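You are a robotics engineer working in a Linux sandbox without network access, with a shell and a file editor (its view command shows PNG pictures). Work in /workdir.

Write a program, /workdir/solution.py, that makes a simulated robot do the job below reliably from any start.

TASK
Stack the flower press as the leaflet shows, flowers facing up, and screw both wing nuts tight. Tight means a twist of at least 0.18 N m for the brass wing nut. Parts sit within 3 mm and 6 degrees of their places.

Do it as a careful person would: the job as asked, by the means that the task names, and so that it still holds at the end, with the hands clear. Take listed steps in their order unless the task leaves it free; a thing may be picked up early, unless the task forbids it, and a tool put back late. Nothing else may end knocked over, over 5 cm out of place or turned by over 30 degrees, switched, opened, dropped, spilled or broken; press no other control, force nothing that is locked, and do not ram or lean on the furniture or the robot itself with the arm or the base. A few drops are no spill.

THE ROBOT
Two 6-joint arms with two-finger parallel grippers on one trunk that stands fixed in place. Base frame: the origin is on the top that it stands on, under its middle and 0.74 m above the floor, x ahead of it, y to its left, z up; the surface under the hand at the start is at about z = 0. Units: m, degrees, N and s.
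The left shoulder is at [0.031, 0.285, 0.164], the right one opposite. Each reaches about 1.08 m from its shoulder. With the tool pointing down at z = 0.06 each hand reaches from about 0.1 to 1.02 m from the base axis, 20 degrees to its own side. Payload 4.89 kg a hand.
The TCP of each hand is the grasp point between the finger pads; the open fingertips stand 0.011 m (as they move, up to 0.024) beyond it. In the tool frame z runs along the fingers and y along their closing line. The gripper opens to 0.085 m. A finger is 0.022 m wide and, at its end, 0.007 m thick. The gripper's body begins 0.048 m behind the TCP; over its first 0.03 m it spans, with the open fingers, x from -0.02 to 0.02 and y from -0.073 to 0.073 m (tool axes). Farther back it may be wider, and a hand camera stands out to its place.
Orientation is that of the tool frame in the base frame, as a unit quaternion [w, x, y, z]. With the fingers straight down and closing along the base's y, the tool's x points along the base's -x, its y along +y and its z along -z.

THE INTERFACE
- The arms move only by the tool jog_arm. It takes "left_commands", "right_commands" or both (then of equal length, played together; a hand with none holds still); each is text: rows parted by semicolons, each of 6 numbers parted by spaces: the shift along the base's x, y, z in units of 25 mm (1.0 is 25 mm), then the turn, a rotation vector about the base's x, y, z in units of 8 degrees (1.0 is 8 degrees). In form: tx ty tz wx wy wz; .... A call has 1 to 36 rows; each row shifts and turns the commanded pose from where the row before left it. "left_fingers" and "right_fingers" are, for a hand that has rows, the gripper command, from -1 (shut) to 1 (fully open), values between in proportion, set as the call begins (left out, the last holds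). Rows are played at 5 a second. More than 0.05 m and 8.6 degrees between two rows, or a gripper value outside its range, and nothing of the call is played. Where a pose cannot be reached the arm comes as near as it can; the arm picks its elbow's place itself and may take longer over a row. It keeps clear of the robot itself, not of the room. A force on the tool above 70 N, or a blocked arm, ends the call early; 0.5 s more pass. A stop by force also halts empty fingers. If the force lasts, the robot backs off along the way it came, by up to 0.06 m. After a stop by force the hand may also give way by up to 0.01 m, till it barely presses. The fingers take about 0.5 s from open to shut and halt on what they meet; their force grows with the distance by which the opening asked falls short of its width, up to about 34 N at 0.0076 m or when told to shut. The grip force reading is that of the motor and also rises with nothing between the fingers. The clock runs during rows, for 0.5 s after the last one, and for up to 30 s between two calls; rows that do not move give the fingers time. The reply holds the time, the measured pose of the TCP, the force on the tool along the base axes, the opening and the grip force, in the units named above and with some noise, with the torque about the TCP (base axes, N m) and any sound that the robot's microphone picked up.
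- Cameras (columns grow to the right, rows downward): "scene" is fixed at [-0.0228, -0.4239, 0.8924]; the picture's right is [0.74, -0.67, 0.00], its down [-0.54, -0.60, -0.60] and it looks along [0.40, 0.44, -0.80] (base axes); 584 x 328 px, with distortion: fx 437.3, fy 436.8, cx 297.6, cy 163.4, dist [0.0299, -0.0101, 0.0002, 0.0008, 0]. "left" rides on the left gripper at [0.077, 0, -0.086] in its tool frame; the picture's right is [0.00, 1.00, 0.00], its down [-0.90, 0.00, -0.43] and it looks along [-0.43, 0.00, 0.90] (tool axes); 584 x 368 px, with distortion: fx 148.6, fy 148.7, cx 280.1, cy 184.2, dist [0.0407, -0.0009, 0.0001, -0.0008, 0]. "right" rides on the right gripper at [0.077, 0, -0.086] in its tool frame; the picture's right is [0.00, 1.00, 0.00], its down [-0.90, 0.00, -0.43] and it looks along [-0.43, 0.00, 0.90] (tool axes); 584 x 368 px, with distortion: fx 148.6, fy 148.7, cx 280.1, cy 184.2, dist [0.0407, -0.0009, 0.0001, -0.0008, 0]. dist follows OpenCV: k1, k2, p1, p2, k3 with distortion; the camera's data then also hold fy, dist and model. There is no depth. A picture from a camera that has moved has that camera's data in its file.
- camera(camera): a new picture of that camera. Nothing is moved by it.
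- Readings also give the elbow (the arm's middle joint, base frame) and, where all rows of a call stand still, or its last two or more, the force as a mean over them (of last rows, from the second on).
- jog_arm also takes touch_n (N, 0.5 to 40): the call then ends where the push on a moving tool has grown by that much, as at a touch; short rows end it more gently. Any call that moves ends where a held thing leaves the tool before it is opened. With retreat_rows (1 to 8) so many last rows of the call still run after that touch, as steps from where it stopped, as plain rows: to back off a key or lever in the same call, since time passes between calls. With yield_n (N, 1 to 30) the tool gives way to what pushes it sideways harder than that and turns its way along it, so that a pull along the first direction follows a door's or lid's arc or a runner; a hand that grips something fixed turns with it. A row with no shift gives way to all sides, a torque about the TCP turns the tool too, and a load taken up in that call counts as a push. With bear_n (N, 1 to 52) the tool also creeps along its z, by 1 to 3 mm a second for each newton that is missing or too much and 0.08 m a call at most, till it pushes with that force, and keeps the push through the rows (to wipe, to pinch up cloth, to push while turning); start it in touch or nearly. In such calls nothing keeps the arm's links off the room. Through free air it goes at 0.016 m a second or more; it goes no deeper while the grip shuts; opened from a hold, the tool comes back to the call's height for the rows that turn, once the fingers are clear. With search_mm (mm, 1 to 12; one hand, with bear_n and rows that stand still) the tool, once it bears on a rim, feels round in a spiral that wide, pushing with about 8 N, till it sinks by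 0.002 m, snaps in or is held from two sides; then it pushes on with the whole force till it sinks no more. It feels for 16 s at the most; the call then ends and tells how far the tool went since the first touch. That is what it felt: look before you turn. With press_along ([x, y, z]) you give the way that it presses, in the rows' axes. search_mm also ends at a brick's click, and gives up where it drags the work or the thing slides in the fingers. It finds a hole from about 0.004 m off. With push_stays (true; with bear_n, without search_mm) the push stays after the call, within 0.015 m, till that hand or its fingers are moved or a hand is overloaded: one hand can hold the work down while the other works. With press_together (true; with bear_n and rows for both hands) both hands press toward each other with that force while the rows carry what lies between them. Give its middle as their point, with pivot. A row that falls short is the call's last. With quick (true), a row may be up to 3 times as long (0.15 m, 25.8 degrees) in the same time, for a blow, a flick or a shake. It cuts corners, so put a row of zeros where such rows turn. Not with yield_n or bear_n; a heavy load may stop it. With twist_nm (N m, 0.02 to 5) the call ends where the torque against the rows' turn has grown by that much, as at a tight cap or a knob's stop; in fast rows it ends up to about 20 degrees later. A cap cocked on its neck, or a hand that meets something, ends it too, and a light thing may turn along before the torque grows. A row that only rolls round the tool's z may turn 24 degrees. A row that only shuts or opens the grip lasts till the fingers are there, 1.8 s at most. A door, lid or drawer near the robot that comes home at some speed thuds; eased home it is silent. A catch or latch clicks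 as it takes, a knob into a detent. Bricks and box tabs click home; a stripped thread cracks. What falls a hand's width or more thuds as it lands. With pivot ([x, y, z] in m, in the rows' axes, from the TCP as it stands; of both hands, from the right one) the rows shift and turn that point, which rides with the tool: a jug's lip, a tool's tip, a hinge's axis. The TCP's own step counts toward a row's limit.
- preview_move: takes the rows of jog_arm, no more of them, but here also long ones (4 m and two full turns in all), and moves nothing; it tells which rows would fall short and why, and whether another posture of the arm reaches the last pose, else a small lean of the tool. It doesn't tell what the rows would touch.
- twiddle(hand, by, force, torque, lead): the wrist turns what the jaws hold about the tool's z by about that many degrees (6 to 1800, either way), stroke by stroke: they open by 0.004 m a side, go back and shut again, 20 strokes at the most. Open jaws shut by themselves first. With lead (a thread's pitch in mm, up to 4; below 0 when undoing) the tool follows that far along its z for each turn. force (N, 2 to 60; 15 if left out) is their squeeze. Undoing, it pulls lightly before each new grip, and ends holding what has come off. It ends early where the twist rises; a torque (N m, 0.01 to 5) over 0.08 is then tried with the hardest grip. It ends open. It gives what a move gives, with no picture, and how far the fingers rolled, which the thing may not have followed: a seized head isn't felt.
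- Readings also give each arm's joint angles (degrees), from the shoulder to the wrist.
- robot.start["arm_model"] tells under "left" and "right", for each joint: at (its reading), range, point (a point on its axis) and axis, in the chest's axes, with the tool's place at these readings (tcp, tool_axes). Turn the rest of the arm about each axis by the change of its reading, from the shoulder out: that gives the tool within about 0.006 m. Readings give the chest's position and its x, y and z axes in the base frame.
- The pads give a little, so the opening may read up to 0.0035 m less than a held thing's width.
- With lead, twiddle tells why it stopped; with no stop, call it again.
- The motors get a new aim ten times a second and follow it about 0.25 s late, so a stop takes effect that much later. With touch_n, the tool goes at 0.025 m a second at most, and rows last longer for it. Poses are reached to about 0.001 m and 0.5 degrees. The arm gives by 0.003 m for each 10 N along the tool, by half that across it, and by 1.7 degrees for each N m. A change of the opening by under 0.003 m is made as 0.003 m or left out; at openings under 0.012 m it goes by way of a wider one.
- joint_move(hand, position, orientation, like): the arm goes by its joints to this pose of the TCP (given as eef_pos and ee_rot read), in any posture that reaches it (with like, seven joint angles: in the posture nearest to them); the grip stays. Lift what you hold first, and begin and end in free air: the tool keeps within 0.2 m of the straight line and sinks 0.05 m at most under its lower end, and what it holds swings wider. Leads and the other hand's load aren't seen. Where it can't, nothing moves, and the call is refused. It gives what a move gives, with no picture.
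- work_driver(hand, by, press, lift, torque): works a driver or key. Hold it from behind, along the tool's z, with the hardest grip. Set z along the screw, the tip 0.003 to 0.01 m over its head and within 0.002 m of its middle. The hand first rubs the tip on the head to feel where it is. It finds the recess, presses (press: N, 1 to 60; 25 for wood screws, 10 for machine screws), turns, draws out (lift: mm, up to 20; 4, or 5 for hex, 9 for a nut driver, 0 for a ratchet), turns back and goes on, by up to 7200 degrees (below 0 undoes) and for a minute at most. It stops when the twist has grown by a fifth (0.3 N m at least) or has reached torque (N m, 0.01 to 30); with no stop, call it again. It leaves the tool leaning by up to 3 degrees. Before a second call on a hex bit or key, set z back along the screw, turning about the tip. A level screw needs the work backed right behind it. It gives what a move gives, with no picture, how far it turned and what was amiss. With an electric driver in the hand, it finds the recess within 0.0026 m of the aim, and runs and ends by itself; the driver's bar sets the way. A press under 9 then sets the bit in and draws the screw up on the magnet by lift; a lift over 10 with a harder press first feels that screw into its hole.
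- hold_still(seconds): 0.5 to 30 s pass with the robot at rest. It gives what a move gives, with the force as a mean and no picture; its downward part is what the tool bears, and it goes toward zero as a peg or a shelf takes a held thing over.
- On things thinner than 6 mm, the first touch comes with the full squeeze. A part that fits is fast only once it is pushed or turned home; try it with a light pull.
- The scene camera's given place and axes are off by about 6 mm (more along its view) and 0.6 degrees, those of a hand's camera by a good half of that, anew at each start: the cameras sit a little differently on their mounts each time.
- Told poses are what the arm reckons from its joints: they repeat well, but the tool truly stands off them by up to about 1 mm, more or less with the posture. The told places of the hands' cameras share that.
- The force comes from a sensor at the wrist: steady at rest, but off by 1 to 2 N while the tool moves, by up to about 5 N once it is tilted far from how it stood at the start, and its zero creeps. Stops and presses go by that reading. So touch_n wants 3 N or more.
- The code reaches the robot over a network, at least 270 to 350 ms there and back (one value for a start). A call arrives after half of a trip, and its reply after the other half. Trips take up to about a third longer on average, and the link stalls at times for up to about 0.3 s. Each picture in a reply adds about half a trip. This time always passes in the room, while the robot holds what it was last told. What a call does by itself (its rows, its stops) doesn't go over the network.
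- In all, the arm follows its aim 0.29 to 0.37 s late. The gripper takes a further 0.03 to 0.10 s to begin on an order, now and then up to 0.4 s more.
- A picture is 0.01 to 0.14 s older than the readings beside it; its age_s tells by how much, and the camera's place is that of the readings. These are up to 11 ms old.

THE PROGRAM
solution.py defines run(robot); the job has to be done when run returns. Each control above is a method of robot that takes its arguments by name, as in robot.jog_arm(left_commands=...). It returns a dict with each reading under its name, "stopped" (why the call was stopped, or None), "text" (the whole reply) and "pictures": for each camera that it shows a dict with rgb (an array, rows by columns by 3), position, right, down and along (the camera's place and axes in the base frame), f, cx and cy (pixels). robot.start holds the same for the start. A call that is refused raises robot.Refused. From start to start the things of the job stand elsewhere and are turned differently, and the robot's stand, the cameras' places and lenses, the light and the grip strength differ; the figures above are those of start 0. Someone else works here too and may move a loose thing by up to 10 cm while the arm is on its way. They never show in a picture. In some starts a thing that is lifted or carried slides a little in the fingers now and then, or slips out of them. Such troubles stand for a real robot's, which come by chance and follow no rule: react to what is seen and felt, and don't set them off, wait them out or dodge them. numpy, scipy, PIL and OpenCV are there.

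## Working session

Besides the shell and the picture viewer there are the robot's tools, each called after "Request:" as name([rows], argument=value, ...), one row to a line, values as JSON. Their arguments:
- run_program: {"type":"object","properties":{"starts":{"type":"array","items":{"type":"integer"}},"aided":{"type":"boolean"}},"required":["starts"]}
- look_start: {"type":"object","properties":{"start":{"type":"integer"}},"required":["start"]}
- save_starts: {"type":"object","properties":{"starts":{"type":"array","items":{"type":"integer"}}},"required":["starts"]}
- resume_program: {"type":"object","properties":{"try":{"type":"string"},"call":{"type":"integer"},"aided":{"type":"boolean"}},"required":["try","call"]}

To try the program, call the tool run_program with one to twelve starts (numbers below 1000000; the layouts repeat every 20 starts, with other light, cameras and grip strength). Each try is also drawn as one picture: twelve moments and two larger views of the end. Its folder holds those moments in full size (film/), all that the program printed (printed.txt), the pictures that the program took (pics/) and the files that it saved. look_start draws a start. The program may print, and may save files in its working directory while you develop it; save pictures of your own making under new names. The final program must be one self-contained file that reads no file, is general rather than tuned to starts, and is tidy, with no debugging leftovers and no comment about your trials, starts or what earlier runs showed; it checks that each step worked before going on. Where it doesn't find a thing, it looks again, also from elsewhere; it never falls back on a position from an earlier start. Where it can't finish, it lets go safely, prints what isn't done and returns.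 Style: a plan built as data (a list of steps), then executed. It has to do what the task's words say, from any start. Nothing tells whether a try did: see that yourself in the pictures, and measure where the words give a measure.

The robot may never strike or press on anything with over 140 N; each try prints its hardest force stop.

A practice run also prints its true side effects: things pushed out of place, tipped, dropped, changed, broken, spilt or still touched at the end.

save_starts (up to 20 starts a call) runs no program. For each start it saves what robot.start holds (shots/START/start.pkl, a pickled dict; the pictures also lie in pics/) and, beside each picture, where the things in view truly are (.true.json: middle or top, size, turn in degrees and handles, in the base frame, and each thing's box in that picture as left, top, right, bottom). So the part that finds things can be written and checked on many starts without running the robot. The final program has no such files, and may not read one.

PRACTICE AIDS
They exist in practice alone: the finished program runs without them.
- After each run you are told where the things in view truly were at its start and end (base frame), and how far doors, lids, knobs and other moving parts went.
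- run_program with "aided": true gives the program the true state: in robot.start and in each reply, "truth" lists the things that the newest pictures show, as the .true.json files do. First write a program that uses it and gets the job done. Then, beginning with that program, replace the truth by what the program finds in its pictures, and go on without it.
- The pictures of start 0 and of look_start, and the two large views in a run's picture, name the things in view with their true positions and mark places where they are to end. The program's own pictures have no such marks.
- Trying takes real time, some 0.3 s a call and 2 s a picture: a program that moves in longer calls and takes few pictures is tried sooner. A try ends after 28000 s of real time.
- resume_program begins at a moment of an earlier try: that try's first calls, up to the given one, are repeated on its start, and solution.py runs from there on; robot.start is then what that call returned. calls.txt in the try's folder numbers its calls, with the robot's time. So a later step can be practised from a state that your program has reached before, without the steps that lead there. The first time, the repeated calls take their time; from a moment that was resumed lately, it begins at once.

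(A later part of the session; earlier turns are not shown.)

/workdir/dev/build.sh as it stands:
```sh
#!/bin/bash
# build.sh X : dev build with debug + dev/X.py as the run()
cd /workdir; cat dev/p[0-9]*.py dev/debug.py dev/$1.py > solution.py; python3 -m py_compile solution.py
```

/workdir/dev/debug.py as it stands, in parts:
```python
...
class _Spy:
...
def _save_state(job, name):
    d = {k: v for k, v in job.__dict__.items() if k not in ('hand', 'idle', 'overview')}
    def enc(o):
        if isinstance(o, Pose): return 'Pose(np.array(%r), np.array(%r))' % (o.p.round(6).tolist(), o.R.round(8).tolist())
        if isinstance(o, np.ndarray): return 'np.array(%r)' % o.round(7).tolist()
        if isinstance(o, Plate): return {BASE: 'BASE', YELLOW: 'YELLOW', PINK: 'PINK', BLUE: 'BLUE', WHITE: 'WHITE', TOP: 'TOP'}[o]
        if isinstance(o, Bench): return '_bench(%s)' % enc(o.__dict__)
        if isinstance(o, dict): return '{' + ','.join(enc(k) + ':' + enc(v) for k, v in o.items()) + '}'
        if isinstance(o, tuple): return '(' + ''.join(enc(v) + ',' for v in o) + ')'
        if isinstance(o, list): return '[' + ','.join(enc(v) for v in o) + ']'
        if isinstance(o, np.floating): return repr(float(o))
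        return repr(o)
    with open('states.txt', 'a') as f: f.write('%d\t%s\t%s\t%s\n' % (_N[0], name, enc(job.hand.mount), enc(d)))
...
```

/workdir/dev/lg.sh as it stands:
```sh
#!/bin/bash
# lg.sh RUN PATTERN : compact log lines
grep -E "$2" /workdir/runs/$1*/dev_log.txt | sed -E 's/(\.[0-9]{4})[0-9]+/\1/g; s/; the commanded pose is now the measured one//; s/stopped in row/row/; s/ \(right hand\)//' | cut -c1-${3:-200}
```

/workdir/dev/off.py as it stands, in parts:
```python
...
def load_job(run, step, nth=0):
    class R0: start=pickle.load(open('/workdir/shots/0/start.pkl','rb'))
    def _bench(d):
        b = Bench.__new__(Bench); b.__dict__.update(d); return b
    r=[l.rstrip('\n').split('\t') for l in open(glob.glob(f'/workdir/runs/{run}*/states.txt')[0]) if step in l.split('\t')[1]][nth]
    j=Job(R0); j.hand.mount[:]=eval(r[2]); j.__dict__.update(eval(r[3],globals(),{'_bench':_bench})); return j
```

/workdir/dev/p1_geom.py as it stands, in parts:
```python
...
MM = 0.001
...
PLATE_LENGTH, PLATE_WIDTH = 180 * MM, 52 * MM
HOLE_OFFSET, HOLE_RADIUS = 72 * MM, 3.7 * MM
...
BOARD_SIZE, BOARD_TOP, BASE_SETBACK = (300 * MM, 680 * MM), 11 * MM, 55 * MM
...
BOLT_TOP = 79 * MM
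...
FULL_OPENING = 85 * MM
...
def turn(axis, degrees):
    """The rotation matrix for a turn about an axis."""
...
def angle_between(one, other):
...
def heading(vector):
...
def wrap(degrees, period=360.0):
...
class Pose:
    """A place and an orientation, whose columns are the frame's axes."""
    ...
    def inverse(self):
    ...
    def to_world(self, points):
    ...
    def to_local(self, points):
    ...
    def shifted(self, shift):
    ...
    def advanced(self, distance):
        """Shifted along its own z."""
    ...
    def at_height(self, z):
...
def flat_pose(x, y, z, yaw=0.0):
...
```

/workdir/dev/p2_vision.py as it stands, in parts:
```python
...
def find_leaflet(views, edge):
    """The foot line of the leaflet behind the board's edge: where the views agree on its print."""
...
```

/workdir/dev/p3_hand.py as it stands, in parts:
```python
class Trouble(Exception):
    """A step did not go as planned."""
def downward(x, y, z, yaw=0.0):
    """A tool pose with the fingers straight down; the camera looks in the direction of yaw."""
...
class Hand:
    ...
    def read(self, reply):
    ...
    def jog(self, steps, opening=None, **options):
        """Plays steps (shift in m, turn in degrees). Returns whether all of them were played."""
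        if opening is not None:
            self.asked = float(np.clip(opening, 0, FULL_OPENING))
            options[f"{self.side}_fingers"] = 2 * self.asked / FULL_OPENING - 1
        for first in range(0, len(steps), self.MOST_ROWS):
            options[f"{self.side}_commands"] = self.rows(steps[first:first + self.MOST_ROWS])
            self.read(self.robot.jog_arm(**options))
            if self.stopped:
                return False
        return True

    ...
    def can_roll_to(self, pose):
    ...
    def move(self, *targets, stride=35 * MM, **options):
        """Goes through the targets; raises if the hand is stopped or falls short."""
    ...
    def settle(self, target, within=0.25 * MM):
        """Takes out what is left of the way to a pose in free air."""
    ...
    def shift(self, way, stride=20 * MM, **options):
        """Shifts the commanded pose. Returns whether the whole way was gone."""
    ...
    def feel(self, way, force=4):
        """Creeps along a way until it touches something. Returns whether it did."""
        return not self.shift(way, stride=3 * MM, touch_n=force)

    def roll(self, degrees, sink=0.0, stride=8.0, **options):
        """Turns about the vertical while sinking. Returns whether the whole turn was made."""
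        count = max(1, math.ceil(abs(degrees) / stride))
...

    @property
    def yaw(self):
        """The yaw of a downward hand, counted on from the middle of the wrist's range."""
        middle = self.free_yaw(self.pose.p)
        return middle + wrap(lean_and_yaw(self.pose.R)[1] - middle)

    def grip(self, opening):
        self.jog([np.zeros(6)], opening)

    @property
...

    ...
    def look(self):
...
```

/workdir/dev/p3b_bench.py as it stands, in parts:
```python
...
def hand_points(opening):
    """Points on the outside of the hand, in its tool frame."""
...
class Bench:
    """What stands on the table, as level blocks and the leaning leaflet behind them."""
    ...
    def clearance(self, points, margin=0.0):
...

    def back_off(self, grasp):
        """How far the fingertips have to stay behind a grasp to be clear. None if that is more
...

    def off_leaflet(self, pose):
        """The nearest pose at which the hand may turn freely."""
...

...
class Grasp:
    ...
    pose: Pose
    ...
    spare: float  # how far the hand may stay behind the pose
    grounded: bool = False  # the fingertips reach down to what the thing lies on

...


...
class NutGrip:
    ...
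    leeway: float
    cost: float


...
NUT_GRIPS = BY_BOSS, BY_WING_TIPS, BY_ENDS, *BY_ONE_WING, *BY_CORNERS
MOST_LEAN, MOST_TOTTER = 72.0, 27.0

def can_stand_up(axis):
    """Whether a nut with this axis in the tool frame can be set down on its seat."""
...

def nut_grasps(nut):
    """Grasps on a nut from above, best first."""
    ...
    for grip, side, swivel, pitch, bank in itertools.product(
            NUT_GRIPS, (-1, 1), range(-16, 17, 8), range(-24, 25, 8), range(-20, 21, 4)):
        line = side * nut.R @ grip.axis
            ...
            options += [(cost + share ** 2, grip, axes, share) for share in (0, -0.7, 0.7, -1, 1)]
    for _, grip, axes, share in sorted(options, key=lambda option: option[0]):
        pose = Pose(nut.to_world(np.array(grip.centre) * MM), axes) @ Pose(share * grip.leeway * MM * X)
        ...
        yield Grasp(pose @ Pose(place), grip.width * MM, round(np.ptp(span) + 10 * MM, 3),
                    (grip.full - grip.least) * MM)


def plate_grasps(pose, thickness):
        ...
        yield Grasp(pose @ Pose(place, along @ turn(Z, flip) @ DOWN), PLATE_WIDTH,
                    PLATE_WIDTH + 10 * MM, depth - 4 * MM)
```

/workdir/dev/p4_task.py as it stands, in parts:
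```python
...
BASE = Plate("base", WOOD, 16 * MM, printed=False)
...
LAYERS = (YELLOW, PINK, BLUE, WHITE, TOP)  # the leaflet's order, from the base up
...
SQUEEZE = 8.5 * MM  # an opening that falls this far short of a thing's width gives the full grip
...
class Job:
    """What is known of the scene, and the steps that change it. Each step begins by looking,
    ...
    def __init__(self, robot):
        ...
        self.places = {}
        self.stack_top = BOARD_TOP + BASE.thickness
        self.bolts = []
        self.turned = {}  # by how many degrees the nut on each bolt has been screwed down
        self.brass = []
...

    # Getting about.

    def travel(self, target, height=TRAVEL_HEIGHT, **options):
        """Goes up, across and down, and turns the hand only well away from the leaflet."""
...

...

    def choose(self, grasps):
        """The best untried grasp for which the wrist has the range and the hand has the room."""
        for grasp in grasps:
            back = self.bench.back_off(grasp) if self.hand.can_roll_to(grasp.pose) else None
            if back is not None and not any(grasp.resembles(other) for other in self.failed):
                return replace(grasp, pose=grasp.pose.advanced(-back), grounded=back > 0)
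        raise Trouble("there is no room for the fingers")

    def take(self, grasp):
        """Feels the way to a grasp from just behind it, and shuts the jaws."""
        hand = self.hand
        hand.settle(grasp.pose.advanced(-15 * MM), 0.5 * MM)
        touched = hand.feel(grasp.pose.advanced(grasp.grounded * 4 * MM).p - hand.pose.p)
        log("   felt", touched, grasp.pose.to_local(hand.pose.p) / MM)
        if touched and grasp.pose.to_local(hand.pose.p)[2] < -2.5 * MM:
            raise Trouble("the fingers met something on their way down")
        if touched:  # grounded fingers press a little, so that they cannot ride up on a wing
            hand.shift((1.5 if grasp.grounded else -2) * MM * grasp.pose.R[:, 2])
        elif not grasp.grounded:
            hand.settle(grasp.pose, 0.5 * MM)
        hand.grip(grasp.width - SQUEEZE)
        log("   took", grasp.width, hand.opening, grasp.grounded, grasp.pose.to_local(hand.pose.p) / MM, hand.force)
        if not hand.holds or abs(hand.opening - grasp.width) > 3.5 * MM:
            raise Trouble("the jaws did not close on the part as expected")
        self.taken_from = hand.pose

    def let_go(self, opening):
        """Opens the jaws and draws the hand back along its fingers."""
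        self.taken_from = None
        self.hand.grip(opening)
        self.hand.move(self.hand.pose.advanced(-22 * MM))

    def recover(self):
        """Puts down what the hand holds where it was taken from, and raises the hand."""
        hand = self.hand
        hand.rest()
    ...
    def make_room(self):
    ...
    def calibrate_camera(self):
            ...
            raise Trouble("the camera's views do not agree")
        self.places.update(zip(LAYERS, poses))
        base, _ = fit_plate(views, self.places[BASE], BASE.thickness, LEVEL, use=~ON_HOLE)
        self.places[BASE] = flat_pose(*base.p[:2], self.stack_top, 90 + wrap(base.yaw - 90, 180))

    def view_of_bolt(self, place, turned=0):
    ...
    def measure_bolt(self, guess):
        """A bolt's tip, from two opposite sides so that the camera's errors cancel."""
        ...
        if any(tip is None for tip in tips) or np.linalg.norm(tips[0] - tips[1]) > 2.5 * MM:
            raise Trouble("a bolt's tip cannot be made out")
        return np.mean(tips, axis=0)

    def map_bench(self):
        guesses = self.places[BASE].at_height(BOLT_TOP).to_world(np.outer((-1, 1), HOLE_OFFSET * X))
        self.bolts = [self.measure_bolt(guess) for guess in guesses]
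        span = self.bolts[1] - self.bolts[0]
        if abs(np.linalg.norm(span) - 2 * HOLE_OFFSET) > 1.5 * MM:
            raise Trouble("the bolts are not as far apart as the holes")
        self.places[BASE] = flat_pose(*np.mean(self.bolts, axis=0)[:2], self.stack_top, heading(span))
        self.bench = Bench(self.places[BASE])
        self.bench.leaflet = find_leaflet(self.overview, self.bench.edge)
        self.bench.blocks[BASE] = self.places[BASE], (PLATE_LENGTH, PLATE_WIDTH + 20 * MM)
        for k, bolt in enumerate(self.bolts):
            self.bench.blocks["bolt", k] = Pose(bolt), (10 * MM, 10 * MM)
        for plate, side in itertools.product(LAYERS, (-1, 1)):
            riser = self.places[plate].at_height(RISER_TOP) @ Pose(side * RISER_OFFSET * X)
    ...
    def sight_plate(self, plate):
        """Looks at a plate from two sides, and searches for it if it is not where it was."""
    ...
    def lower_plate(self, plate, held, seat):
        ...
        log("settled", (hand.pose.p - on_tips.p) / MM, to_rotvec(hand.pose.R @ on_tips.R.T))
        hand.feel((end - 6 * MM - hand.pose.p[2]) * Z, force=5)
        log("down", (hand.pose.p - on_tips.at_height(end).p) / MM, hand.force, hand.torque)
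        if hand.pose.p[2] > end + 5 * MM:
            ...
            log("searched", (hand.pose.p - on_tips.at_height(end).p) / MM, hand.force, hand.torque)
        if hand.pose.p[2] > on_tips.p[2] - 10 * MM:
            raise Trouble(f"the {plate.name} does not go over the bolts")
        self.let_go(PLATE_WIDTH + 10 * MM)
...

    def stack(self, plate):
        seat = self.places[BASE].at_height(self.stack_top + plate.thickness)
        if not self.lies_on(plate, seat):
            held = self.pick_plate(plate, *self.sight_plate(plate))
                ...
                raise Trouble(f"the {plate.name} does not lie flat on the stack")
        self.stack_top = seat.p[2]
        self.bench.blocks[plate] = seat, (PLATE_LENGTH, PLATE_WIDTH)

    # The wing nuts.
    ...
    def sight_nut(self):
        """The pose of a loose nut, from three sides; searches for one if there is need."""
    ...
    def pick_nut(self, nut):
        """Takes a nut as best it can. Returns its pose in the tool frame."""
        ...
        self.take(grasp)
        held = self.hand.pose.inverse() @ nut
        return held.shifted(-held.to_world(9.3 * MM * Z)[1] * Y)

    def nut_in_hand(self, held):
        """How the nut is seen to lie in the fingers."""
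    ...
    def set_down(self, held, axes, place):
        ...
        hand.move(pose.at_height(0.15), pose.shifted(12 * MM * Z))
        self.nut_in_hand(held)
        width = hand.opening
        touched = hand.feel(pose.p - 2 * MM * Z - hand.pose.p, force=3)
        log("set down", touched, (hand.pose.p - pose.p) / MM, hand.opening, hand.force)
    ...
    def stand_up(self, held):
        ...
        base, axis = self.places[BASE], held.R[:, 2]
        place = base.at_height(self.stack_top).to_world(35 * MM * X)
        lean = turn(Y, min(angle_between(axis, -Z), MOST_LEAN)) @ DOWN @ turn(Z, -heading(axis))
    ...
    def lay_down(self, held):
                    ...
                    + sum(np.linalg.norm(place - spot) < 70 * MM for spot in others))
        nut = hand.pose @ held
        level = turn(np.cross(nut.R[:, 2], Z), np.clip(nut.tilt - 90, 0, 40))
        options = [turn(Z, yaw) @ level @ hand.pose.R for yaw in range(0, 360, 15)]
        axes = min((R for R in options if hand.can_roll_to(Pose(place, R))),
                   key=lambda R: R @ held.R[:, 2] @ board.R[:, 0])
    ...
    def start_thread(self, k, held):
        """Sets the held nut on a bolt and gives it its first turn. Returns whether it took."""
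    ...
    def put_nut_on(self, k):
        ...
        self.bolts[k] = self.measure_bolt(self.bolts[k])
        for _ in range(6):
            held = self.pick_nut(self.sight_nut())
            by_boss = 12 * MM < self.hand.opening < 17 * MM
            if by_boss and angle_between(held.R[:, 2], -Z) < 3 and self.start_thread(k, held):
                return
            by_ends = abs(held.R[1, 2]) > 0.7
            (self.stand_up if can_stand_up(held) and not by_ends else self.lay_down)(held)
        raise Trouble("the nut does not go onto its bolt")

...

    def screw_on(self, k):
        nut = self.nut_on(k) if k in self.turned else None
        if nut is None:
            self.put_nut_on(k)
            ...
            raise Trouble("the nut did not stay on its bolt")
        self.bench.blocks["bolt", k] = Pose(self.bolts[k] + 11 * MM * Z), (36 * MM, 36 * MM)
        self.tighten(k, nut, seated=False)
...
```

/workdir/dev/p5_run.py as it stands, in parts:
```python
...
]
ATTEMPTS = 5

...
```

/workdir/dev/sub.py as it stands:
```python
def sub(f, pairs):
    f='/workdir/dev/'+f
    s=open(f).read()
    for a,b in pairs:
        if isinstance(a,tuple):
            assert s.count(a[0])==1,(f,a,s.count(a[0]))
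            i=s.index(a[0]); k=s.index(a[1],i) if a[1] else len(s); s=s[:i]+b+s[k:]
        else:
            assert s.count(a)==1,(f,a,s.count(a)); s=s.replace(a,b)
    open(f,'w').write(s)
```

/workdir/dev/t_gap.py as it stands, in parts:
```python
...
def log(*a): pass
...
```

View /workdir/runs/014_start55/film.png

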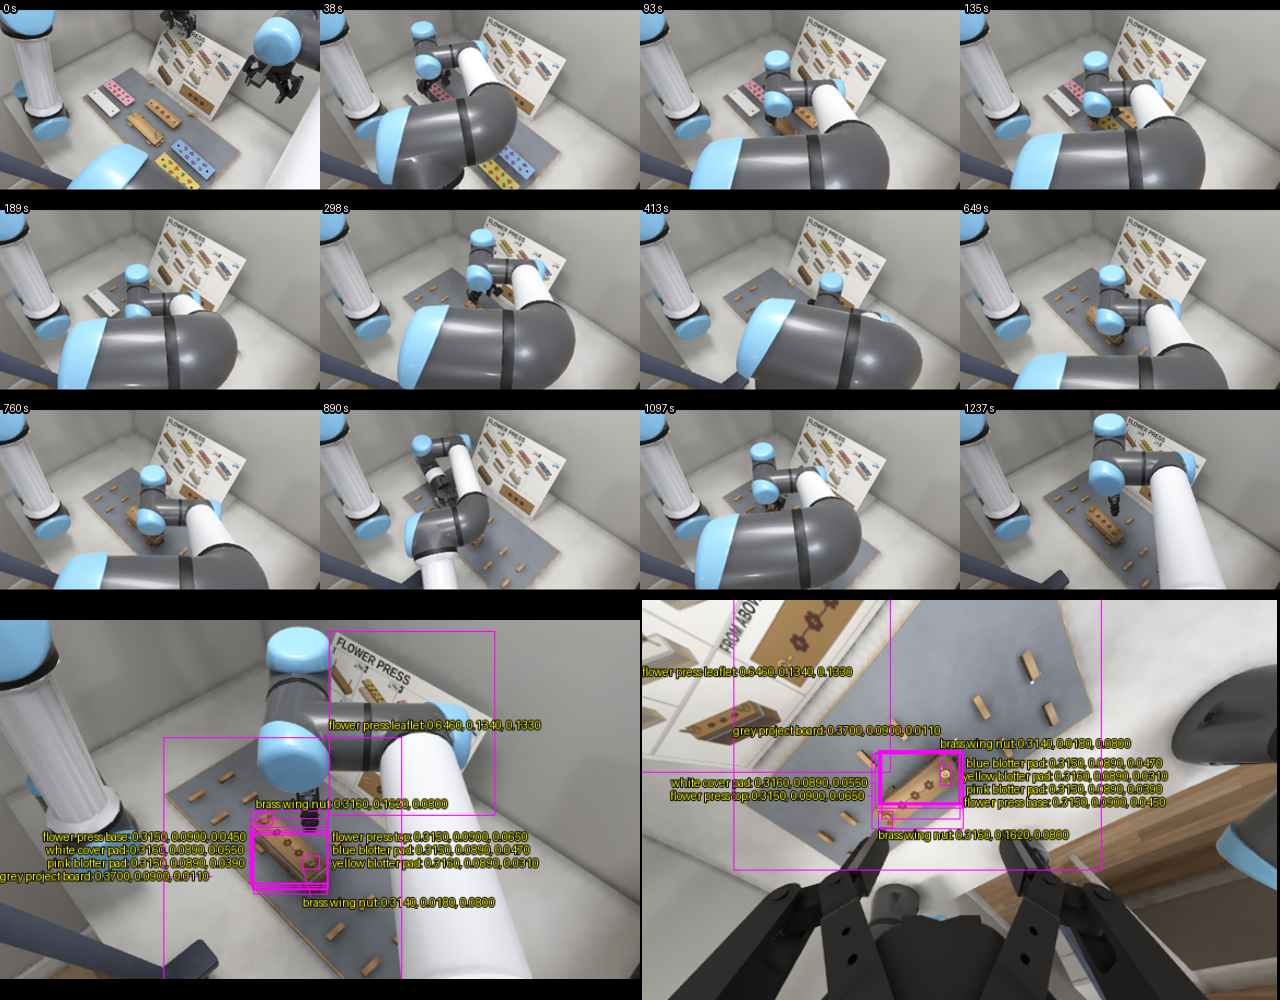

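```bash
cd /workdir && cat > /tmp/e.py <<'E'
exec(open('/workdir/dev/sub.py').read())
sub('p3b_bench.py',[
(("    def back_off(self, grasp):","    def off_leaflet"),'''    def fitted(self, grasp):
        """A grasp, held back so far that the fingertips are clear. None if that is more than it
        can spare, or if the rest of the hand has no room."""
        points = np.vstack([hand_points(grasp.opening), hand_points(grasp.width)])
        is_tip = points[:, 2] > 10 * MM

        def clear(part, backs):
            trials = grasp.pose.to_world(part - np.reshape(backs, (-1, 1, 1)) * Z)
            return self.clearance(trials, 1.2 * MM).min(axis=1) > 0

        if not clear(points, grasp.spare):
            return None
        backs = np.linspace(0, grasp.spare, 20)
        back = backs[np.argmax(clear(points[is_tip], backs))]
        if not clear(points[~is_tip], (back - MM, back + 15 * MM)).all():
            return None
        return replace(grasp, pose=grasp.pose.advanced(-back), grounded=back > 0,
                       cost=grasp.cost + 3 * max(1.5 - (grasp.spare - back) / MM, 0))

'''),
("    grounded: bool = False  #","    cost: float\n    grounded: bool = False  #"),
("    for _, grip, axes, share in sorted","    for cost, grip, axes, share in sorted"),
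("(grip.full - grip.least) * MM)\n","(grip.full - grip.least) * MM, cost)\n"),
("PLATE_WIDTH + 10 * MM, depth - 4 * MM)","PLATE_WIDTH + 10 * MM, depth - 4 * MM, 0.2 * abs(offset) + bool(flip))"),
("range(-24, 25, 8), range(-20, 21, 4)):","PITCHES, range(-20, 21, 4)):"),
("MOST_LEAN, MOST_TOTTER = 72.0, 27.0","PITCHES = -24, -16, -8, -4, 0, 4, 8, 16, 24\nMOST_LEAN = 72.0  # of the tool, when it sets a nut down\nMOST_TOTTER = 27.0  # from this tilt a nut still falls onto its seat"),
])
sub('p4_task.py',[
(("    def choose(self, grasps):","    def let_go(self"),'''    def choose(self, grasps):
        """The best untried grasp for which the wrist has the range and the hand has the room."""
        best = None
        for grasp in grasps:
            if best and grasp.cost >= best.cost:
                break
            fitted = self.bench.fitted(grasp)
            if fitted and self.hand.can_roll_to(grasp.pose) and not any(map(grasp.resembles, self.failed)):
                best = best if best and best.cost <= fitted.cost else fitted
        if best is None:
            self.failed.clear()
            raise Trouble("there is no room for the fingers")
        return best

    def take(self, grasp):
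        """Feels the way to a grasp from just behind it, and shuts the jaws."""
        hand = self.hand
        self.failed.append(grasp)
        hand.settle(grasp.pose.advanced(-15 * MM), 0.5 * MM)
        touched = hand.feel(grasp.pose.advanced(grasp.grounded * 4 * MM).p - hand.pose.p)
        log("   felt", touched, grasp.pose.to_local(hand.pose.p) / MM)
        if touched and grasp.pose.to_local(hand.pose.p)[2] < -2.5 * MM:
            raise Trouble("the fingers met something on their way down")
        if touched:  # grounded fingers press a little, so that they cannot ride up on a wing
            hand.shift((1.5 if grasp.grounded else -2) * MM * grasp.pose.R[:, 2])
        elif not grasp.grounded:
            hand.settle(grasp.pose, 0.5 * MM)
        hand.grip(grasp.width - SQUEEZE)
        log("   took", grasp.width, hand.opening, grasp.grounded, grasp.pose.to_local(hand.pose.p) / MM, hand.force)
        if not hand.holds or not grasp.width - 3.5 * MM < hand.opening < grasp.opening - 6 * MM:
            raise Trouble("the jaws did not close on the part as expected")
        self.failed.clear()
        self.taken_from = hand.pose

'''),
(("    def let_go(self, opening):","    def recover"),'''    def let_go(self, opening):
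        """Opens the jaws and lifts them off what they held."""
        self.taken_from = None
        self.hand.grip(opening)
        self.hand.move(self.hand.pose.shifted(22 * MM * Z))

'''),
("        self.places.update(zip(LAYERS, poses))\n","        self.places.update(zip(LAYERS, poses))\n        self.overview += views\n"),
('''        held = self.hand.pose.inverse() @ nut
        return held.shifted(-held.to_world(9.3 * MM * Z)[1] * Y)
''','''        return squared_up(self.hand.pose.inverse() @ nut)
'''),
("        self.nut_in_hand(held)\n        width = hand.opening\n","        if not hand.holds:\n            raise Trouble(\"the nut is no longer in the fingers\")\n        width = hand.opening\n"),
("touched = hand.feel(pose.p - 2 * MM * Z - hand.pose.p, force=3)","touched = hand.feel(pose.p - 4 * MM * Z - hand.pose.p, force=3)"),
("to_world(35 * MM * X)","to_world(20 * MM * X)"),
('''        nut = hand.pose @ held
        level = turn(np.cross(nut.R[:, 2], Z), np.clip(nut.tilt - 90, 0, 40))
        options = [turn(Z, yaw) @ level @ hand.pose.R for yaw in range(0, 360, 15)]
''','''        options = [turn(Z, yaw) @ hand.pose.R for yaw in range(0, 360, 15)]
'''),
('''        for _ in range(6):
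            held = self.pick_nut(self.sight_nut())
            by_boss = 12 * MM < self.hand.opening < 17 * MM
            if by_boss and angle_between(held.R[:, 2], -Z) < 3 and self.start_thread(k, held):
                return
            by_ends = abs(held.R[1, 2]) > 0.7
            (self.stand_up if can_stand_up(held) and not by_ends else self.lay_down)(held)
''','''        for _ in range(6):
            held = self.pick_nut(self.sight_nut())
            by_boss = 12 * MM < self.hand.opening < 17 * MM
            straight = angle_between(held.R[:, 2], -Z) < 3 and abs(held.p[0]) < 2 * MM
            if by_boss and straight and self.start_thread(k, held):
                return
            (self.stand_up if can_stand_up(held.R[:, 2]) else self.lay_down)(held)
'''),
])
sub('p3b_bench.py',[("def nut_grasps(nut):",'''def squared_up(held):
    """A nut's pose in the tool frame, once the jaws have centred it and turned it square."""
    line = held.R[:, np.argmax(np.abs(held.R[1]))]
    line = line * np.sign(line[1])
    middle = held.to_world(9.3 * MM * Z) * [1, 0, 1]
    return Pose(middle, turn(np.cross(line, Y), angle_between(line, Y)) @ held.R) @ Pose(-9.3 * MM * Z)


def nut_grasps(nut):''')])
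E
python3 /tmp/e.py; python3 dev/t_gap.py; timeout 500 python3 dev/t_mc.py gap 30 v
```

```text
41 10 [33.6 -0.   0. ] 0.03874398207029935 3.271357297897339
   c [483.01  31.32   9.4 ] axis head -76 tilt 0.0 roll 0.0 spanhead 50 low -0.0
    w 34.6 open 45 lean [-3. -3.] yaw -40 held [ 0.3 -0.  27.8] axis [-0.07 -0.   -1.  ] gr True tip 13.1 0.6
    w 34.6 open 45 lean [ 0. -0.] yaw -40 held [-4.2 -0.  25.2] axis [-0. -0. -1.] gr True tip 11.2 0.6
    w 34.6 open 45 lean [-5. -6.] yaw 140 held [-0.6  0.  26.9] axis [ 0.14  0.   -0.99] gr True tip 11.4 0.7
42 10 [33.4 -0.   0. ] -0.3176522570342842 3.1618356704711914
   c [ 543.04 -132.4     7.45] axis head -8 tilt 90.0 roll -16.4 spanhead 82 low 0.0
    w 34.6 open 44 lean [-4. -0.] yaw 0 held [-1.8  1.  18.2] axis [-0.99 -0.14  0.01] gr True tip 0.8 1.5
    w 34.6 open 44 lean [-12.  -2.] yaw 8 held [-2.   1.6 20.7] axis [-0.96 -0.27  0.06] gr True tip 0.2 4.0
    w 34.6 open 44 lean [ 0. -8.] yaw 0 held [-1.9  1.  17.6] axis [-0.98 -0.14  0.14] gr True tip 0.0 5.9
46 10 [33.  0.  0.] 0.11167699348418561 3.0979461669921875
   c [482.65 -94.43   8.37] axis head -74 tilt 90.0 roll 23.0 spanhead -164 low 0.0
    w 18.6 open 32 lean [ 0. -0.] yaw 8 held [ 4.9  0.5 16.7] axis [-0.14 -0.99 -0.  ] gr False tip 0.7 0.6
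    w 18.6 open 32 lean [ 0. -0.] yaw 8 held [ 7.   0.5 18.9] axis [-0.14 -0.99 -0.  ] gr True tip 2.9 0.7
    w 18.6 open 32 lean [ 1. -8.] yaw 8 held [ 4.9  0.5 16.8] axis [-0.14 -0.99  0.02] gr True tip 0.1 0.8
48 10 [33.4 -0.   0. ] -0.4227935442877333 2.0117499828338623
   c [482.   254.03  11.59] axis head -25 tilt 23.4 roll 22.6 spanhead 139 low 0.0
    w 3.5 open 14 lean [-3.  3.] yaw -39 held [-9.3 -0.4 30.3] axis [-0.39  0.03 -0.92] gr False tip 16.8 0.3
    w 3.5 open 14 lean [ 3. -3.] yaw -39 held [-9.3 -2.3 30.4] axis [-0.39  0.16 -0.91] gr False tip 17.1 0.4
    w 3.5 open 14 lean [-3.  3.] yaw -39 held [-5.8 -0.4 30.3] axis [-0.39  0.03 -0.92] gr False tip 16.8 0.4
up span -79 axis 0 [ 17.13 144.22] w 34.6 open 45 lean [ 0. -0.] yaw 11 held [ 0.   0.  24.4] axis [ 0.  0. -1.] gr False tip 10.4 0.3
side span 81 axis 171 [ 18.53 -66.93] w 34.6 open 44 lean [ 0. -0.] yaw -9 held [ 0.   0.  16.3] axis [ 1.  0. -0.] gr True tip 0.6 0.2
side span -11 axis -101 [  17.9  -115.24] w 18.6 open 29 lean [ 0. -0.] yaw -11 held [-0.  -0.  17.3] axis [-0. -1. -0.] gr False tip 0.4 0.2
side span -80 axis -170 [ 20.33 125.19] w 34.6 open 44 lean [-4. -0.] yaw 2 held [-4.2  1.  17.4] axis [ 0.99 -0.14  0.01] gr True tip 0.1 0.2
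side span -53 axis -143 [ 19.82 -71.97] w 18.6 open 40 lean [ 0. -0.] yaw -10 held [-0.5  2.  18.1] axis [ 0.68 -0.73 -0.  ] gr True tip 1.3 1.2
side span 3 axis 93 [17.77 75.91] w 18.6 open 29 lean [ 0. -0.] yaw 3 held [-0.  -0.  17.3] axis [-0.  1. -0.] gr False tip 0.4 0.2
up span -65 axis 0 [22.08 86.13] w 34.6 open 45 lean [ 0. -0.] yaw 25 held [-6.   0.  26.2] axis [ 0.  0. -1.] gr True tip 12.2 0.4
side span -79 axis 11 [10.38 41.8 ] w 34.6 open 44 lean [4. 0.] yaw 3 held [ 4.2 -1.  17.4] axis [-0.99  0.14  0.01] gr True tip 0.1 0.7
up span 88 axis 0 [ 24.21 -86.5 ] w 34.6 open 45 lean [ 0. -0.] yaw -2 held [ 0.   0.  24.4] axis [ 0.  0. -1.] gr False tip 10.5 0.3
up span -66 axis 0 [ 22.28 -96.43] w 34.6 open 45 lean [ 0. -0.] yaw 24 held [-6.   0.  25.7] axis [ 0.  0. -1.] gr True tip 11.7 0.4
side span 2 axis -88 [ 11.56 -23.64] w 18.6 open 29 lean [ 0. -0.] yaw 2 held [ 4.9 -0.  17.3] axis [-0. -1. -0.] gr False tip 0.4 0.2
up span -57 axis 0 [ 18.59 -91.11] w 34.6 open 45 lean [ 2. -3.] yaw 33 held [-3.9  0.  27.8] axis [-0.07  0.   -1.  ] gr True tip 12.8 0.4
side span 88 axis -2 [  11.42 -128.04] w 34.6 open 44 lean [ 4. -0.] yaw -2 held [ 4.2  0.  17.5] axis [-1. -0. -0.] gr True tip 0.1 0.4
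tips span -85 axis -175 [  22.45 -111.4 ] w 34.6 open 45 lean [  2. -24.] yaw 5 held [ 0.  -0.  21.6] axis [0.99 0.   0.1 ] gr True tip 0.1 0.2
up span -28 axis 0 [ 21.62 -13.22] w 3.5 open 14 lean [ 0. -0.] yaw -28 held [-12.    0.   26.2] axis [ 0.  0. -1.] gr True tip 11.2 0.4
side span -58 axis -148 [ 23.16 -40.5 ] w 34.6 open 44 lean [ -0. -25.] yaw 18 held [ 0.4  1.5 23.2] axis [ 0.89 -0.27 -0.36] gr True tip 0.1 0.8
side span -67 axis 23 [12.83 23.01] w 34.6 open 44 lean [-4. -0.] yaw 7 held [ 4.  -1.5 17.6] axis [-0.96  0.27 -0.02] gr True tip 0.1 1.0
up span -81 axis 0 [24.78 77.78] w 34.6 open 45 lean [-4. -1.] yaw 9 held [ 0.   0.5 26.2] axis [ 0.   -0.07 -1.  ] gr True tip 10.6 0.3
side span -30 axis -120 [22.24  0.11] w 18.6 open 31 lean [ -5. -24.] yaw -22 held [ 0.   0.3 23.8] axis [ 0.1  -0.99 -0.12] gr True tip 1.4 0.8
side span -69 axis 21 [ 14.89 132.28] w 34.6 open 44 lean [4. 0.] yaw 5 held [-0.2 -1.5 17.3] axis [-0.96  0.27  0.02] gr True tip 0.0 1.2
tips span -43 axis 47 [14.54  1.14] w 18.6 open 42 lean [-4. -0.] yaw 6 held [ 0.5 -1.8 19.5] axis [-0.65  0.6   0.46] gr True tip 0.0 0.7
side span -21 axis 69 [ 10.23 121.5 ] w 18.6 open 32 lean [ 0. -0.] yaw -13 held [ 7.  -0.5 17.9] axis [-0.14  0.99 -0.  ] gr True tip 1.0 0.5
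side span 84 axis 174 [ 20.05 -63.72] w 34.6 open 44 lean [-0. -4.] yaw -6 held [-4.2  0.  16.8] axis [ 1.    0.   -0.07] gr True tip 0.0 0.2
side span -81 axis -171 [18.23 33.47] w 34.6 open 44 lean [-4. -1.] yaw 9 held [-0.   0.  17.5] axis [ 1.  0. -0.] gr True tip 0.1 0.2
up span 63 axis 0 [ 9.79 11.09] w 34.6 open 45 lean [ 0. -0.] yaw -27 held [ 0.   0.  25.2] axis [ 0.  0. -1.] gr True tip 11.2 0.3
up span -85 axis 0 [  12.21 -120.69] w 34.6 open 45 lean [ 0. -0.] yaw 5 held [ 0.   0.  25.2] axis [ 0.  0. -1.] gr True tip 11.2 0.3
tips span 54 axis 144 [  20.16 -139.79] w 18.6 open 42 lean [-4. -0.] yaw 5 held [-0.5 -1.8 19.5] axis [0.65 0.6  0.46] gr True tip 0.0 0.7
up span 67 axis 0 [  8.91 -34.3 ] w 34.6 open 45 lean [ 0. -0.] yaw -23 held [ 0.   0.  25.2] axis [ 0.  0. -1.] gr True tip 11.2 0.3
up span -42 axis 0 [  12.92 -143.56] w 34.6 open 45 lean [ 3. -3.] yaw 48 held [-3.9  0.  26.3] axis [-0.07  0.   -1.  ] gr True tip 11.3 0.4
side span -45 axis -135 [  15.47 -125.39] w 18.6 open 41 lean [ 4. -0.] yaw -2 held [-0.5  2.1 18.1] axis [ 0.68 -0.73 -0.05] gr True tip 0.0 1.1
{np.str_('up'): (11, 11), np.str_('side'): (16, 16), np.str_('tips'): (3, 3)}
```

```bash
cd /workdir && cat > /tmp/e.py <<'E'
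exec(open('/workdir/dev/sub.py').read())
sub('p3b_bench.py',[
("3 * max(1.5 - (grasp.spare - back) / MM, 0))","4 * max(1.1 - (grasp.spare - back) / MM, 0))"),
('''def squared_up(held):
    """A nut's pose in the tool frame, once the jaws have centred it and turned it square."""
    line = held.R[:, np.argmax(np.abs(held.R[1]))]
''','''def squared_up(held, opening):
    """A nut's pose in the tool frame, once the jaws have centred it and turned it square."""
    line = held.R @ (X if opening > 32.5 * MM else Z if opening > 17 * MM else Y)
'''),
])
sub('p4_task.py',[("squared_up(self.hand.pose.inverse() @ nut)","squared_up(self.hand.pose.inverse() @ nut, self.hand.opening)")])
E
python3 /tmp/e.py; (timeout 550 python3 dev/t_mc.py top 40 > /tmp/top.txt; timeout 300 python3 dev/t_mc.py board 60 > /tmp/board.txt) & timeout 550 python3 dev/t_mc.py near 40 > /tmp/near.txt; wait; tail -n 30 /tmp/top.txt /tmp/near.txt /tmp/board.txt
```

```text
==> /tmp/top.txt <==
{np.str_('side'): (23, 23), np.str_('tips'): (7, 7), np.str_('up'): (10, 10)}

==> /tmp/near.txt <==
side span 10 axis 100 [ -59.47 -105.04] NONE 8.3
{np.str_('side'): (29, 30), np.str_('up'): (7, 7), np.str_('tips'): (3, 3)}

==> /tmp/board.txt <==
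{np.str_('side'): (37, 37), np.str_('tips'): (10, 10), np.str_('up'): (13, 13)}
```

```bash
cd /workdir && sed -i 's/^ATTEMPTS = 5/ATTEMPTS = 8/' dev/p5_run.py && cat > dev/x9.py <<'E'
def run(robot):
    robot = _Spy(robot); j = Job(robot); j.make_room(); h = j.hand
    h.look()
    t = [t for t in robot.truth if 'base' in t['name']][0]; print(t)
    x, y, _ = t['centre']
    j.travel(downward(x, y - 0.115, 0.045, 0), opening=0)
    print(h.feel(0.04 * Y, force=8), h.pose.p, h.force)
    h.shift(-0.02 * Y); h.move(h.pose.at_height(0.2), opening=FULL_OPENING); v = h.look()
    print([t for t in robot.truth if 'base' in t['name']])
E
dev/build.sh x9
```

```text
(no output)
```

Request:
run_program(starts=[4], aided=true)

```text
start 4: the program ran to its end; ended at 16 s after 8 calls; force stops 0; side effects: none; picture: runs/015_start4/film.png
truly, at the start (base frame, m): yellow blotter pad middle [0.22, -0.14, 0.025], turned -90.0 degrees; pink blotter pad middle [0.305, 0.32, 0.025], turned -90.0 degrees; blue blotter pad middle [0.305, -0.14, 0.025], turned -90.0 degrees; white cover pad middle [0.22, 0.32, 0.025], turned -90.0 degrees; flower press top middle [0.37, 0.09, 0.027], turned -90.0 degrees; brass wing nut middle [0.378, 0.311, 0.019], turned 64.0 degrees; brass wing nut middle [0.439, -0.047, 0.019], turned -86.0 degrees; flower press leaflet middle [0.594, 0.145, 0.133], turned -93.0 degrees; grey project board middle [0.32, 0.09, 0.011], turned -90.0 degrees; flower press base middle [0.265, 0.09, 0.045], turned -90.0 degrees
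truly, at the end (base frame, m): yellow blotter pad middle [0.22, -0.14, 0.025], turned -90.0 degrees; pink blotter pad middle [0.305, 0.32, 0.025], turned -90.0 degrees; blue blotter pad middle [0.305, -0.14, 0.025], turned -90.0 degrees; white cover pad middle [0.22, 0.32, 0.025], turned -90.0 degrees; flower press top middle [0.37, 0.09, 0.027], turned -90.0 degrees; brass wing nut middle [0.377, 0.309, 0.018], turned 64.0 degrees; brass wing nut middle [0.439, -0.049, 0.018], turned -86.0 degrees; flower press base middle [0.265, 0.091, 0.045], turned -90.0 degrees; grey project board middle [0.32, 0.09, 0.011], turned -90.0 degrees; flower press leaflet middle [0.594, 0.145, 0.133], turned -93.0 degrees
{'name': 'flower press base', 'centre': [0.265, 0.09, 0.045], 'size': [0.18, 0.052, 0.068], 'yaw': -90.0, 'tilt': 0, 'foot_top_z': [0.011, 0.079]}
True [ 0.266  -0.0145  0.045 ] [-0.4 -0.5  0.2]
[{'name': 'flower press base', 'centre': [0.265, 0.091, 0.045], 'size': [0.18, 0.052, 0.068], 'yaw': -90.0, 'tilt': 0, 'foot_top_z': [0.011, 0.079]}]
```

```bash
cd /workdir
cat > /tmp/e.py <<'E'
exec(open('/workdir/dev/sub.py').read())
sub('p3_hand.py',[('''            if self.stopped:
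                return False
''','''            if self.stopped and "left the tool" in self.stopped:
                raise Trouble("the part slipped out of the fingers")
            if self.stopped:
                return False
''')])
sub('p4_task.py',[
('''        self.stack_top = BOARD_TOP + BASE.thickness
        self.bolts = []
''','''        self.stacked = [BASE]
        self.press_in_doubt = False
        self.bolts = []
'''),
('''    # Getting about.
''','''    @property
    def stack_top(self):
        return BOARD_TOP + sum(plate.thickness for plate in self.stacked)

    # Getting about.
'''),
('''        self.places[BASE] = flat_pose(*base.p[:2], self.stack_top, 90 + wrap(base.yaw - 90, 180))
''','''        self.place_press(base)

    def place_press(self, pose):
        """Notes where the press stands, given the pose of one of its layers."""
        base = flat_pose(*pose.p[:2], BOARD_TOP + BASE.thickness, 90 + wrap(pose.yaw - 90, 180))
        self.places[BASE] = base
        self.bolts = list(base.at_height(BOLT_TOP).to_world(np.outer((-1, 1), HOLE_OFFSET * X)))
        self.bench.blocks["press"] = base.at_height(self.stack_top), (PLATE_LENGTH, PLATE_WIDTH)
        for k, bolt in enumerate(self.bolts):
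            self.bench.blocks["bolt", k] = Pose(bolt), (10 * MM, 10 * MM)

    def find_press_if_in_doubt(self):
        if self.press_in_doubt:
            self.press_in_doubt = False
            self.place_press(self.sight_plate(self.stacked[-1])[0])
'''),
('''            raise Trouble("a bolt's tip cannot be made out")''','''            self.press_in_doubt = True
            raise Trouble("a bolt's tip cannot be made out")'''),
(("    def map_bench(self):","        for plate, side in"),'''    def map_bench(self):
        self.find_press_if_in_doubt()
        one, other = (self.measure_bolt(guess) for guess in self.bolts)
        if abs(np.linalg.norm(other - one) - 2 * HOLE_OFFSET) > 1.5 * MM:
            raise Trouble("the bolts are not as far apart as the holes")
        base = Pose((one + other) / 2, turn(Z, heading(other - one)))
        self.bench = Bench(base)
        self.place_press(base)
        self.bench.leaflet = find_leaflet(self.overview, self.bench.edge)
        self.bench.blocks["cleats"] = self.places[BASE], (PLATE_LENGTH, PLATE_WIDTH + 20 * MM)
'''),
('''        hand.feel((end - 6 * MM - hand.pose.p[2]) * Z, force=5)
        log("down",''','''        touched = hand.feel((end - 8 * MM - hand.pose.p[2]) * Z, force=5)
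        log("down", touched,'''),
('''        if hand.pose.p[2] > on_tips.p[2] - 10 * MM:
''','''        if not touched or hand.pose.p[2] > on_tips.p[2] - 10 * MM:
            self.press_in_doubt = True
'''),
('''    def stack(self, plate):
''','''    def stack(self, plate):
        self.find_press_if_in_doubt()
'''),
('''        self.stack_top = seat.p[2]
        self.bench.blocks[plate] = seat, (PLATE_LENGTH, PLATE_WIDTH)
''','''        self.stacked.append(plate)
        self.place_press(seat)
'''),
('''    def screw_on(self, k):
''','''    def screw_on(self, k):
        self.find_press_if_in_doubt()
'''),
])
E
python3 /tmp/e.py; grep -h " down " runs/014_start*/dev_log.txt | grep -v "set down" | awk '{print $3,$4,$5,$6,$7,$8}' | sed 's/[][]//g' | awk '{printf "%.1f/%.0f ", $3,$6}'; echo; grep -c searched runs/014_start*/dev_log.txt; grep -h -B1 "searched" runs/014_start*/dev_log.txt | head -20; dev/lg.sh 014_start40 "down|STOP" | head -12
```

```text
-0.1/0 -0.2/1 -0.1/1 -0.2/0 -0.0/0 0.5/1 -0.1/1 -0.1/1 -0.1/1 0.1/2 0.0/0 -0.5/1 0.1/1 -0.1/1 0.1/1 0.0/1 4.6/2 -0.2/1 -0.6/-0 0.0/1 -0.0/1 -0.3/1 -0.1/2 -0.3/1 0.4/1 0.0/1 0.5/2 0.0/2 0.2/2 -0.1/1 0.8/1 3.9/2 0.2/1 -0.0/2 -0.3/1 -0.3/0 0.4/1 -0.3/1 0.4/1 0.1/1 -0.2/1 0.1/2 -0.2/1 -0.2/1 3.2/1 -0.1/2 -0.2/1 -0.1/2 0.1/1 -0.1/1 -0.1/0 0.2/0 -0.1/1 0.1/0 -0.1/0 0.2/2 -0.2/2 0.0/1 -0.1/2 -0.1/2 
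runs/014_start40/dev_log.txt:0
runs/014_start41/dev_log.txt:0
runs/014_start42/dev_log.txt:0
runs/014_start43/dev_log.txt:0
runs/014_start46/dev_log.txt:0
runs/014_start48/dev_log.txt:0
runs/014_start50/dev_log.txt:0
runs/014_start51/dev_log.txt:0
runs/014_start53/dev_log.txt:0
runs/014_start55/dev_log.txt:0
runs/014_start57/dev_log.txt:0
runs/014_start58/dev_log.txt:0
#73 down [0.1558 -0.1430 -0.0992] [-0.1000 0.2000 0.2000] [-0.0500 -0.0500 -0.0100]
#106 down [0.1557 0.0336 -0.1980] [0.0000 -0.6000 0.7000] [0.1000 0.0000 0.0000]
#132 down [-0.4442 -0.3537 -0.0998] [0.0000 -0.3000 0.6000] [0.0400 -0.0200 0.0000]
#162 down [-0.2442 1.06 -0.1989] [-0.2000 -0.1000 0.5000] [0.0200 -0.0300 0.0100]
#192 down [-0.2441 0.5340 -0.0003] [0.3000 0.4000 0.0000] [0.0100 0.0100 -0.0200]
#237 set down True [-0.2800 0.1271 0.4652] 0.034 [2.60 3.00 -0.2000]
#367   STOP jog_arm row 3: the torque grew by the amount asked
#416 set down True [-0.2856 0.3586 1.20] 0.0343 [2.60 2.40 -0.1000]
#533   STOP jog_arm row 4: the torque grew by the amount asked
```

```bash
cd /workdir && cat > /tmp/e.py <<'E'
exec(open('/workdir/dev/sub.py').read())
sub('p4_task.py',[('''self.bench.blocks["bolt", k] = Pose(self.bolts[k] + 11''','''self.bench.blocks["wings", k] = Pose(self.bolts[k] + 11''')])
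sub('debug.py',[("('hand', 'idle', 'overview')","('hand', 'idle', 'overview', 'failed')")])
sub('off.py',[("{'_bench':_bench})); return j","{'_bench':_bench}))\n    if 'stack_top' in j.__dict__ and j.__dict__['stack_top']>0.07: j.stacked=[BASE,*LAYERS]\n    return j")])
E
python3 /tmp/e.py; dev/build.sh full; python3 -m pyflakes solution.py 2>&1 | head; sed -n 1,40p dev/t_plan.py; sed -n '/def calibrate_camera/,/# Stacking/p' dev/p4_task.py
```

```text
python3.13: No module named pyflakes
exec(open('/workdir/dev/off.py').read())
import json
class R0: start=pickle.load(open('/workdir/shots/0/start.pkl','rb'))
for i in range(20):
    t=json.load(open(glob.glob(f'/workdir/shots/{i}/pics/*scene*.true.json')[0])); T=t if isinstance(t,list) else t.get('things',t)
    for cam in ('left','right'):
        t=json.load(open(glob.glob(f'/workdir/shots/{i}/pics/*{cam}*.true.json')[0])); T=T+[x for x in (t if isinstance(t,list) else t.get('things',t)) if x['name'] not in [y['name'] for y in T]]
    g=lambda n:[x for x in T if n in x['name']]
    off={'base':(-0.055,0),'press top':(0.05,0),'yellow':(-0.1,-0.23),'blue':(-0.015,-0.23),'white':(-0.1,0.23),'pink':(-0.015,0.23)}
    c=next(np.array(g(n)[0]['centre'][:2])-off[n] for n in off if g(n))
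    j=Job(R0); b=c+off['base']; base=flat_pose(b[0],b[1],0.071,90); j.bench=B=Bench(base)
    L=g('leaflet')
    if L: L=L[0]; B.leaflet=flat_pose(*L['centre'][:2],0,L['yaw']+90)@Pose(-0.095*X)
    else: print('no leaflet')
    B.blocks['s']=base,(0.18,0.052)
    for n in ('yellow','pink','blue','white','press top'):
        for s in (-1,1): B.blocks[n,s]=flat_pose(*(c+off[n]),RISER_TOP,90)@Pose(s*0.045*X),RISER_SIZE
    for n in g('nut'):
        out=[]
        for roll in ((-19.3,19.3) if n['tilt']==90 else (0,)):
            R=turn(Z,n['yaw'])@turn(X,n['tilt'])@turn(Z,roll)
            if n['tilt']==26: R=turn(turn(Z,-12)@Y,26)@turn(Z,139)
            nut=B.settled(Pose(np.array(n['centre']),R)@Pose(-9.3*MM*Z))
            B.mark_nuts([np.array(m['centre']) for m in g('nut') if m is not n])
            t0=time.time()
            try:
                G=j.choose(nut_grasps(nut)); held=G.pose.inverse()@nut; l,y=lean_and_yaw(G.pose.R)
                out.append('w%.0f lean %s yaw %4.0f tip %.1f %s %.1fs'%(G.width*1000,np.degrees(l[:2]).round(),y,G.pose.to_world(hand_points(G.width))[:,2].min()*1000,'STAND' if can_stand_up(held) and G.width!=BY_ENDS.width*MM else 'fetch',time.time()-t0))
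            except Trouble as e: out.append('NONE')
            B.mark_nuts([])
        if i in (0,1,2,3,6,8,10,15,19): print(i,n["centre"],n['yaw'],n['tilt'],'gap %.0f'%(-1000*B.leaflet.to_local(nut.to_world(NUT_MIDDLE))[0]),' | '.join(out))
    def calibrate_camera(self):
        x, y, _ = self.places[BASE].p
        views = [self.look_from(downward(x + dx, y + dy, z, yaw), height=z)
                 for dx, dy, z, yaw in AROUND_BASE]
        plates = [(self.places[plate], plate.thickness) for plate in LAYERS]
        poses, misfit = calibrate(views, plates, self.hand.mount)
        log("mount", self.hand.mount * 1000, misfit)
        if misfit > 0.3:
            self.hand.mount[:] = 0
            self.find_parts()
            raise Trouble("the camera's views do not agree")
        self.places.update(zip(LAYERS, poses))
        self.overview += views
        base, _ = fit_plate(views, self.places[BASE], BASE.thickness, LEVEL, use=~ON_HOLE)
        self.place_press(base)

    def place_press(self, pose):
        """Notes where the press stands, given the pose of one of its layers."""
        base = flat_pose(*pose.p[:2], BOARD_TOP + BASE.thickness, 90 + wrap(pose.yaw - 90, 180))
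        self.places[BASE] = base
        self.bolts = list(base.at_height(BOLT_TOP).to_world(np.outer((-1, 1), HOLE_OFFSET * X)))
        self.bench.blocks["press"] = base.at_height(self.stack_top), (PLATE_LENGTH, PLATE_WIDTH)
        for k, bolt in enumerate(self.bolts):
            self.bench.blocks["bolt", k] = Pose(bolt), (10 * MM, 10 * MM)

    def find_press_if_in_doubt(self):
        if self.press_in_doubt:
            self.press_in_doubt = False
            self.place_press(self.sight_plate(self.stacked[-1])[0])

    def view_of_bolt(self, place, turned=0):
        pose = self.hand.over(place, 0.115, self.places[BASE].yaw + turned)
        return self.look_from(pose, height=0.12, opening=FULL_OPENING)

    def measure_bolt(self, guess):
        """A bolt's tip, from two opposite sides so that the camera's errors cancel."""
        tips = [bolt_tip(self.view_of_bolt(guess, turned), guess) for turned in (0, -180)]
        log("bolt", tips)
        if any(tip is None for tip in tips) or np.linalg.norm(tips[0] - tips[1]) > 2.5 * MM:
            self.press_in_doubt = True
            raise Trouble("a bolt's tip cannot be made out")
        return np.mean(tips, axis=0)

    def map_bench(self):
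        self.find_press_if_in_doubt()
        one, other = (self.measure_bolt(guess) for guess in self.bolts)
        if abs(np.linalg.norm(other - one) - 2 * HOLE_OFFSET) > 1.5 * MM:
            raise Trouble("the bolts are not as far apart as the holes")
        base = Pose((one + other) / 2, turn(Z, heading(other - one)))
        self.bench = Bench(base)
        self.place_press(base)
        self.bench.leaflet = find_leaflet(self.overview, self.bench.edge)
        self.bench.blocks["cleats"] = self.places[BASE], (PLATE_LENGTH, PLATE_WIDTH + 20 * MM)
        for plate, side in itertools.product(LAYERS, (-1, 1)):
            riser = self.places[plate].at_height(RISER_TOP) @ Pose(side * RISER_OFFSET * X)
            self.bench.blocks[plate, side] = riser, RISER_SIZE
            self.bench.blocks[plate] = self.places[plate], (PLATE_LENGTH, PLATE_WIDTH)
        log("STATE", self.hand.mount * 1000, self.bolts, self.places[BASE])

    # Stacking.
```

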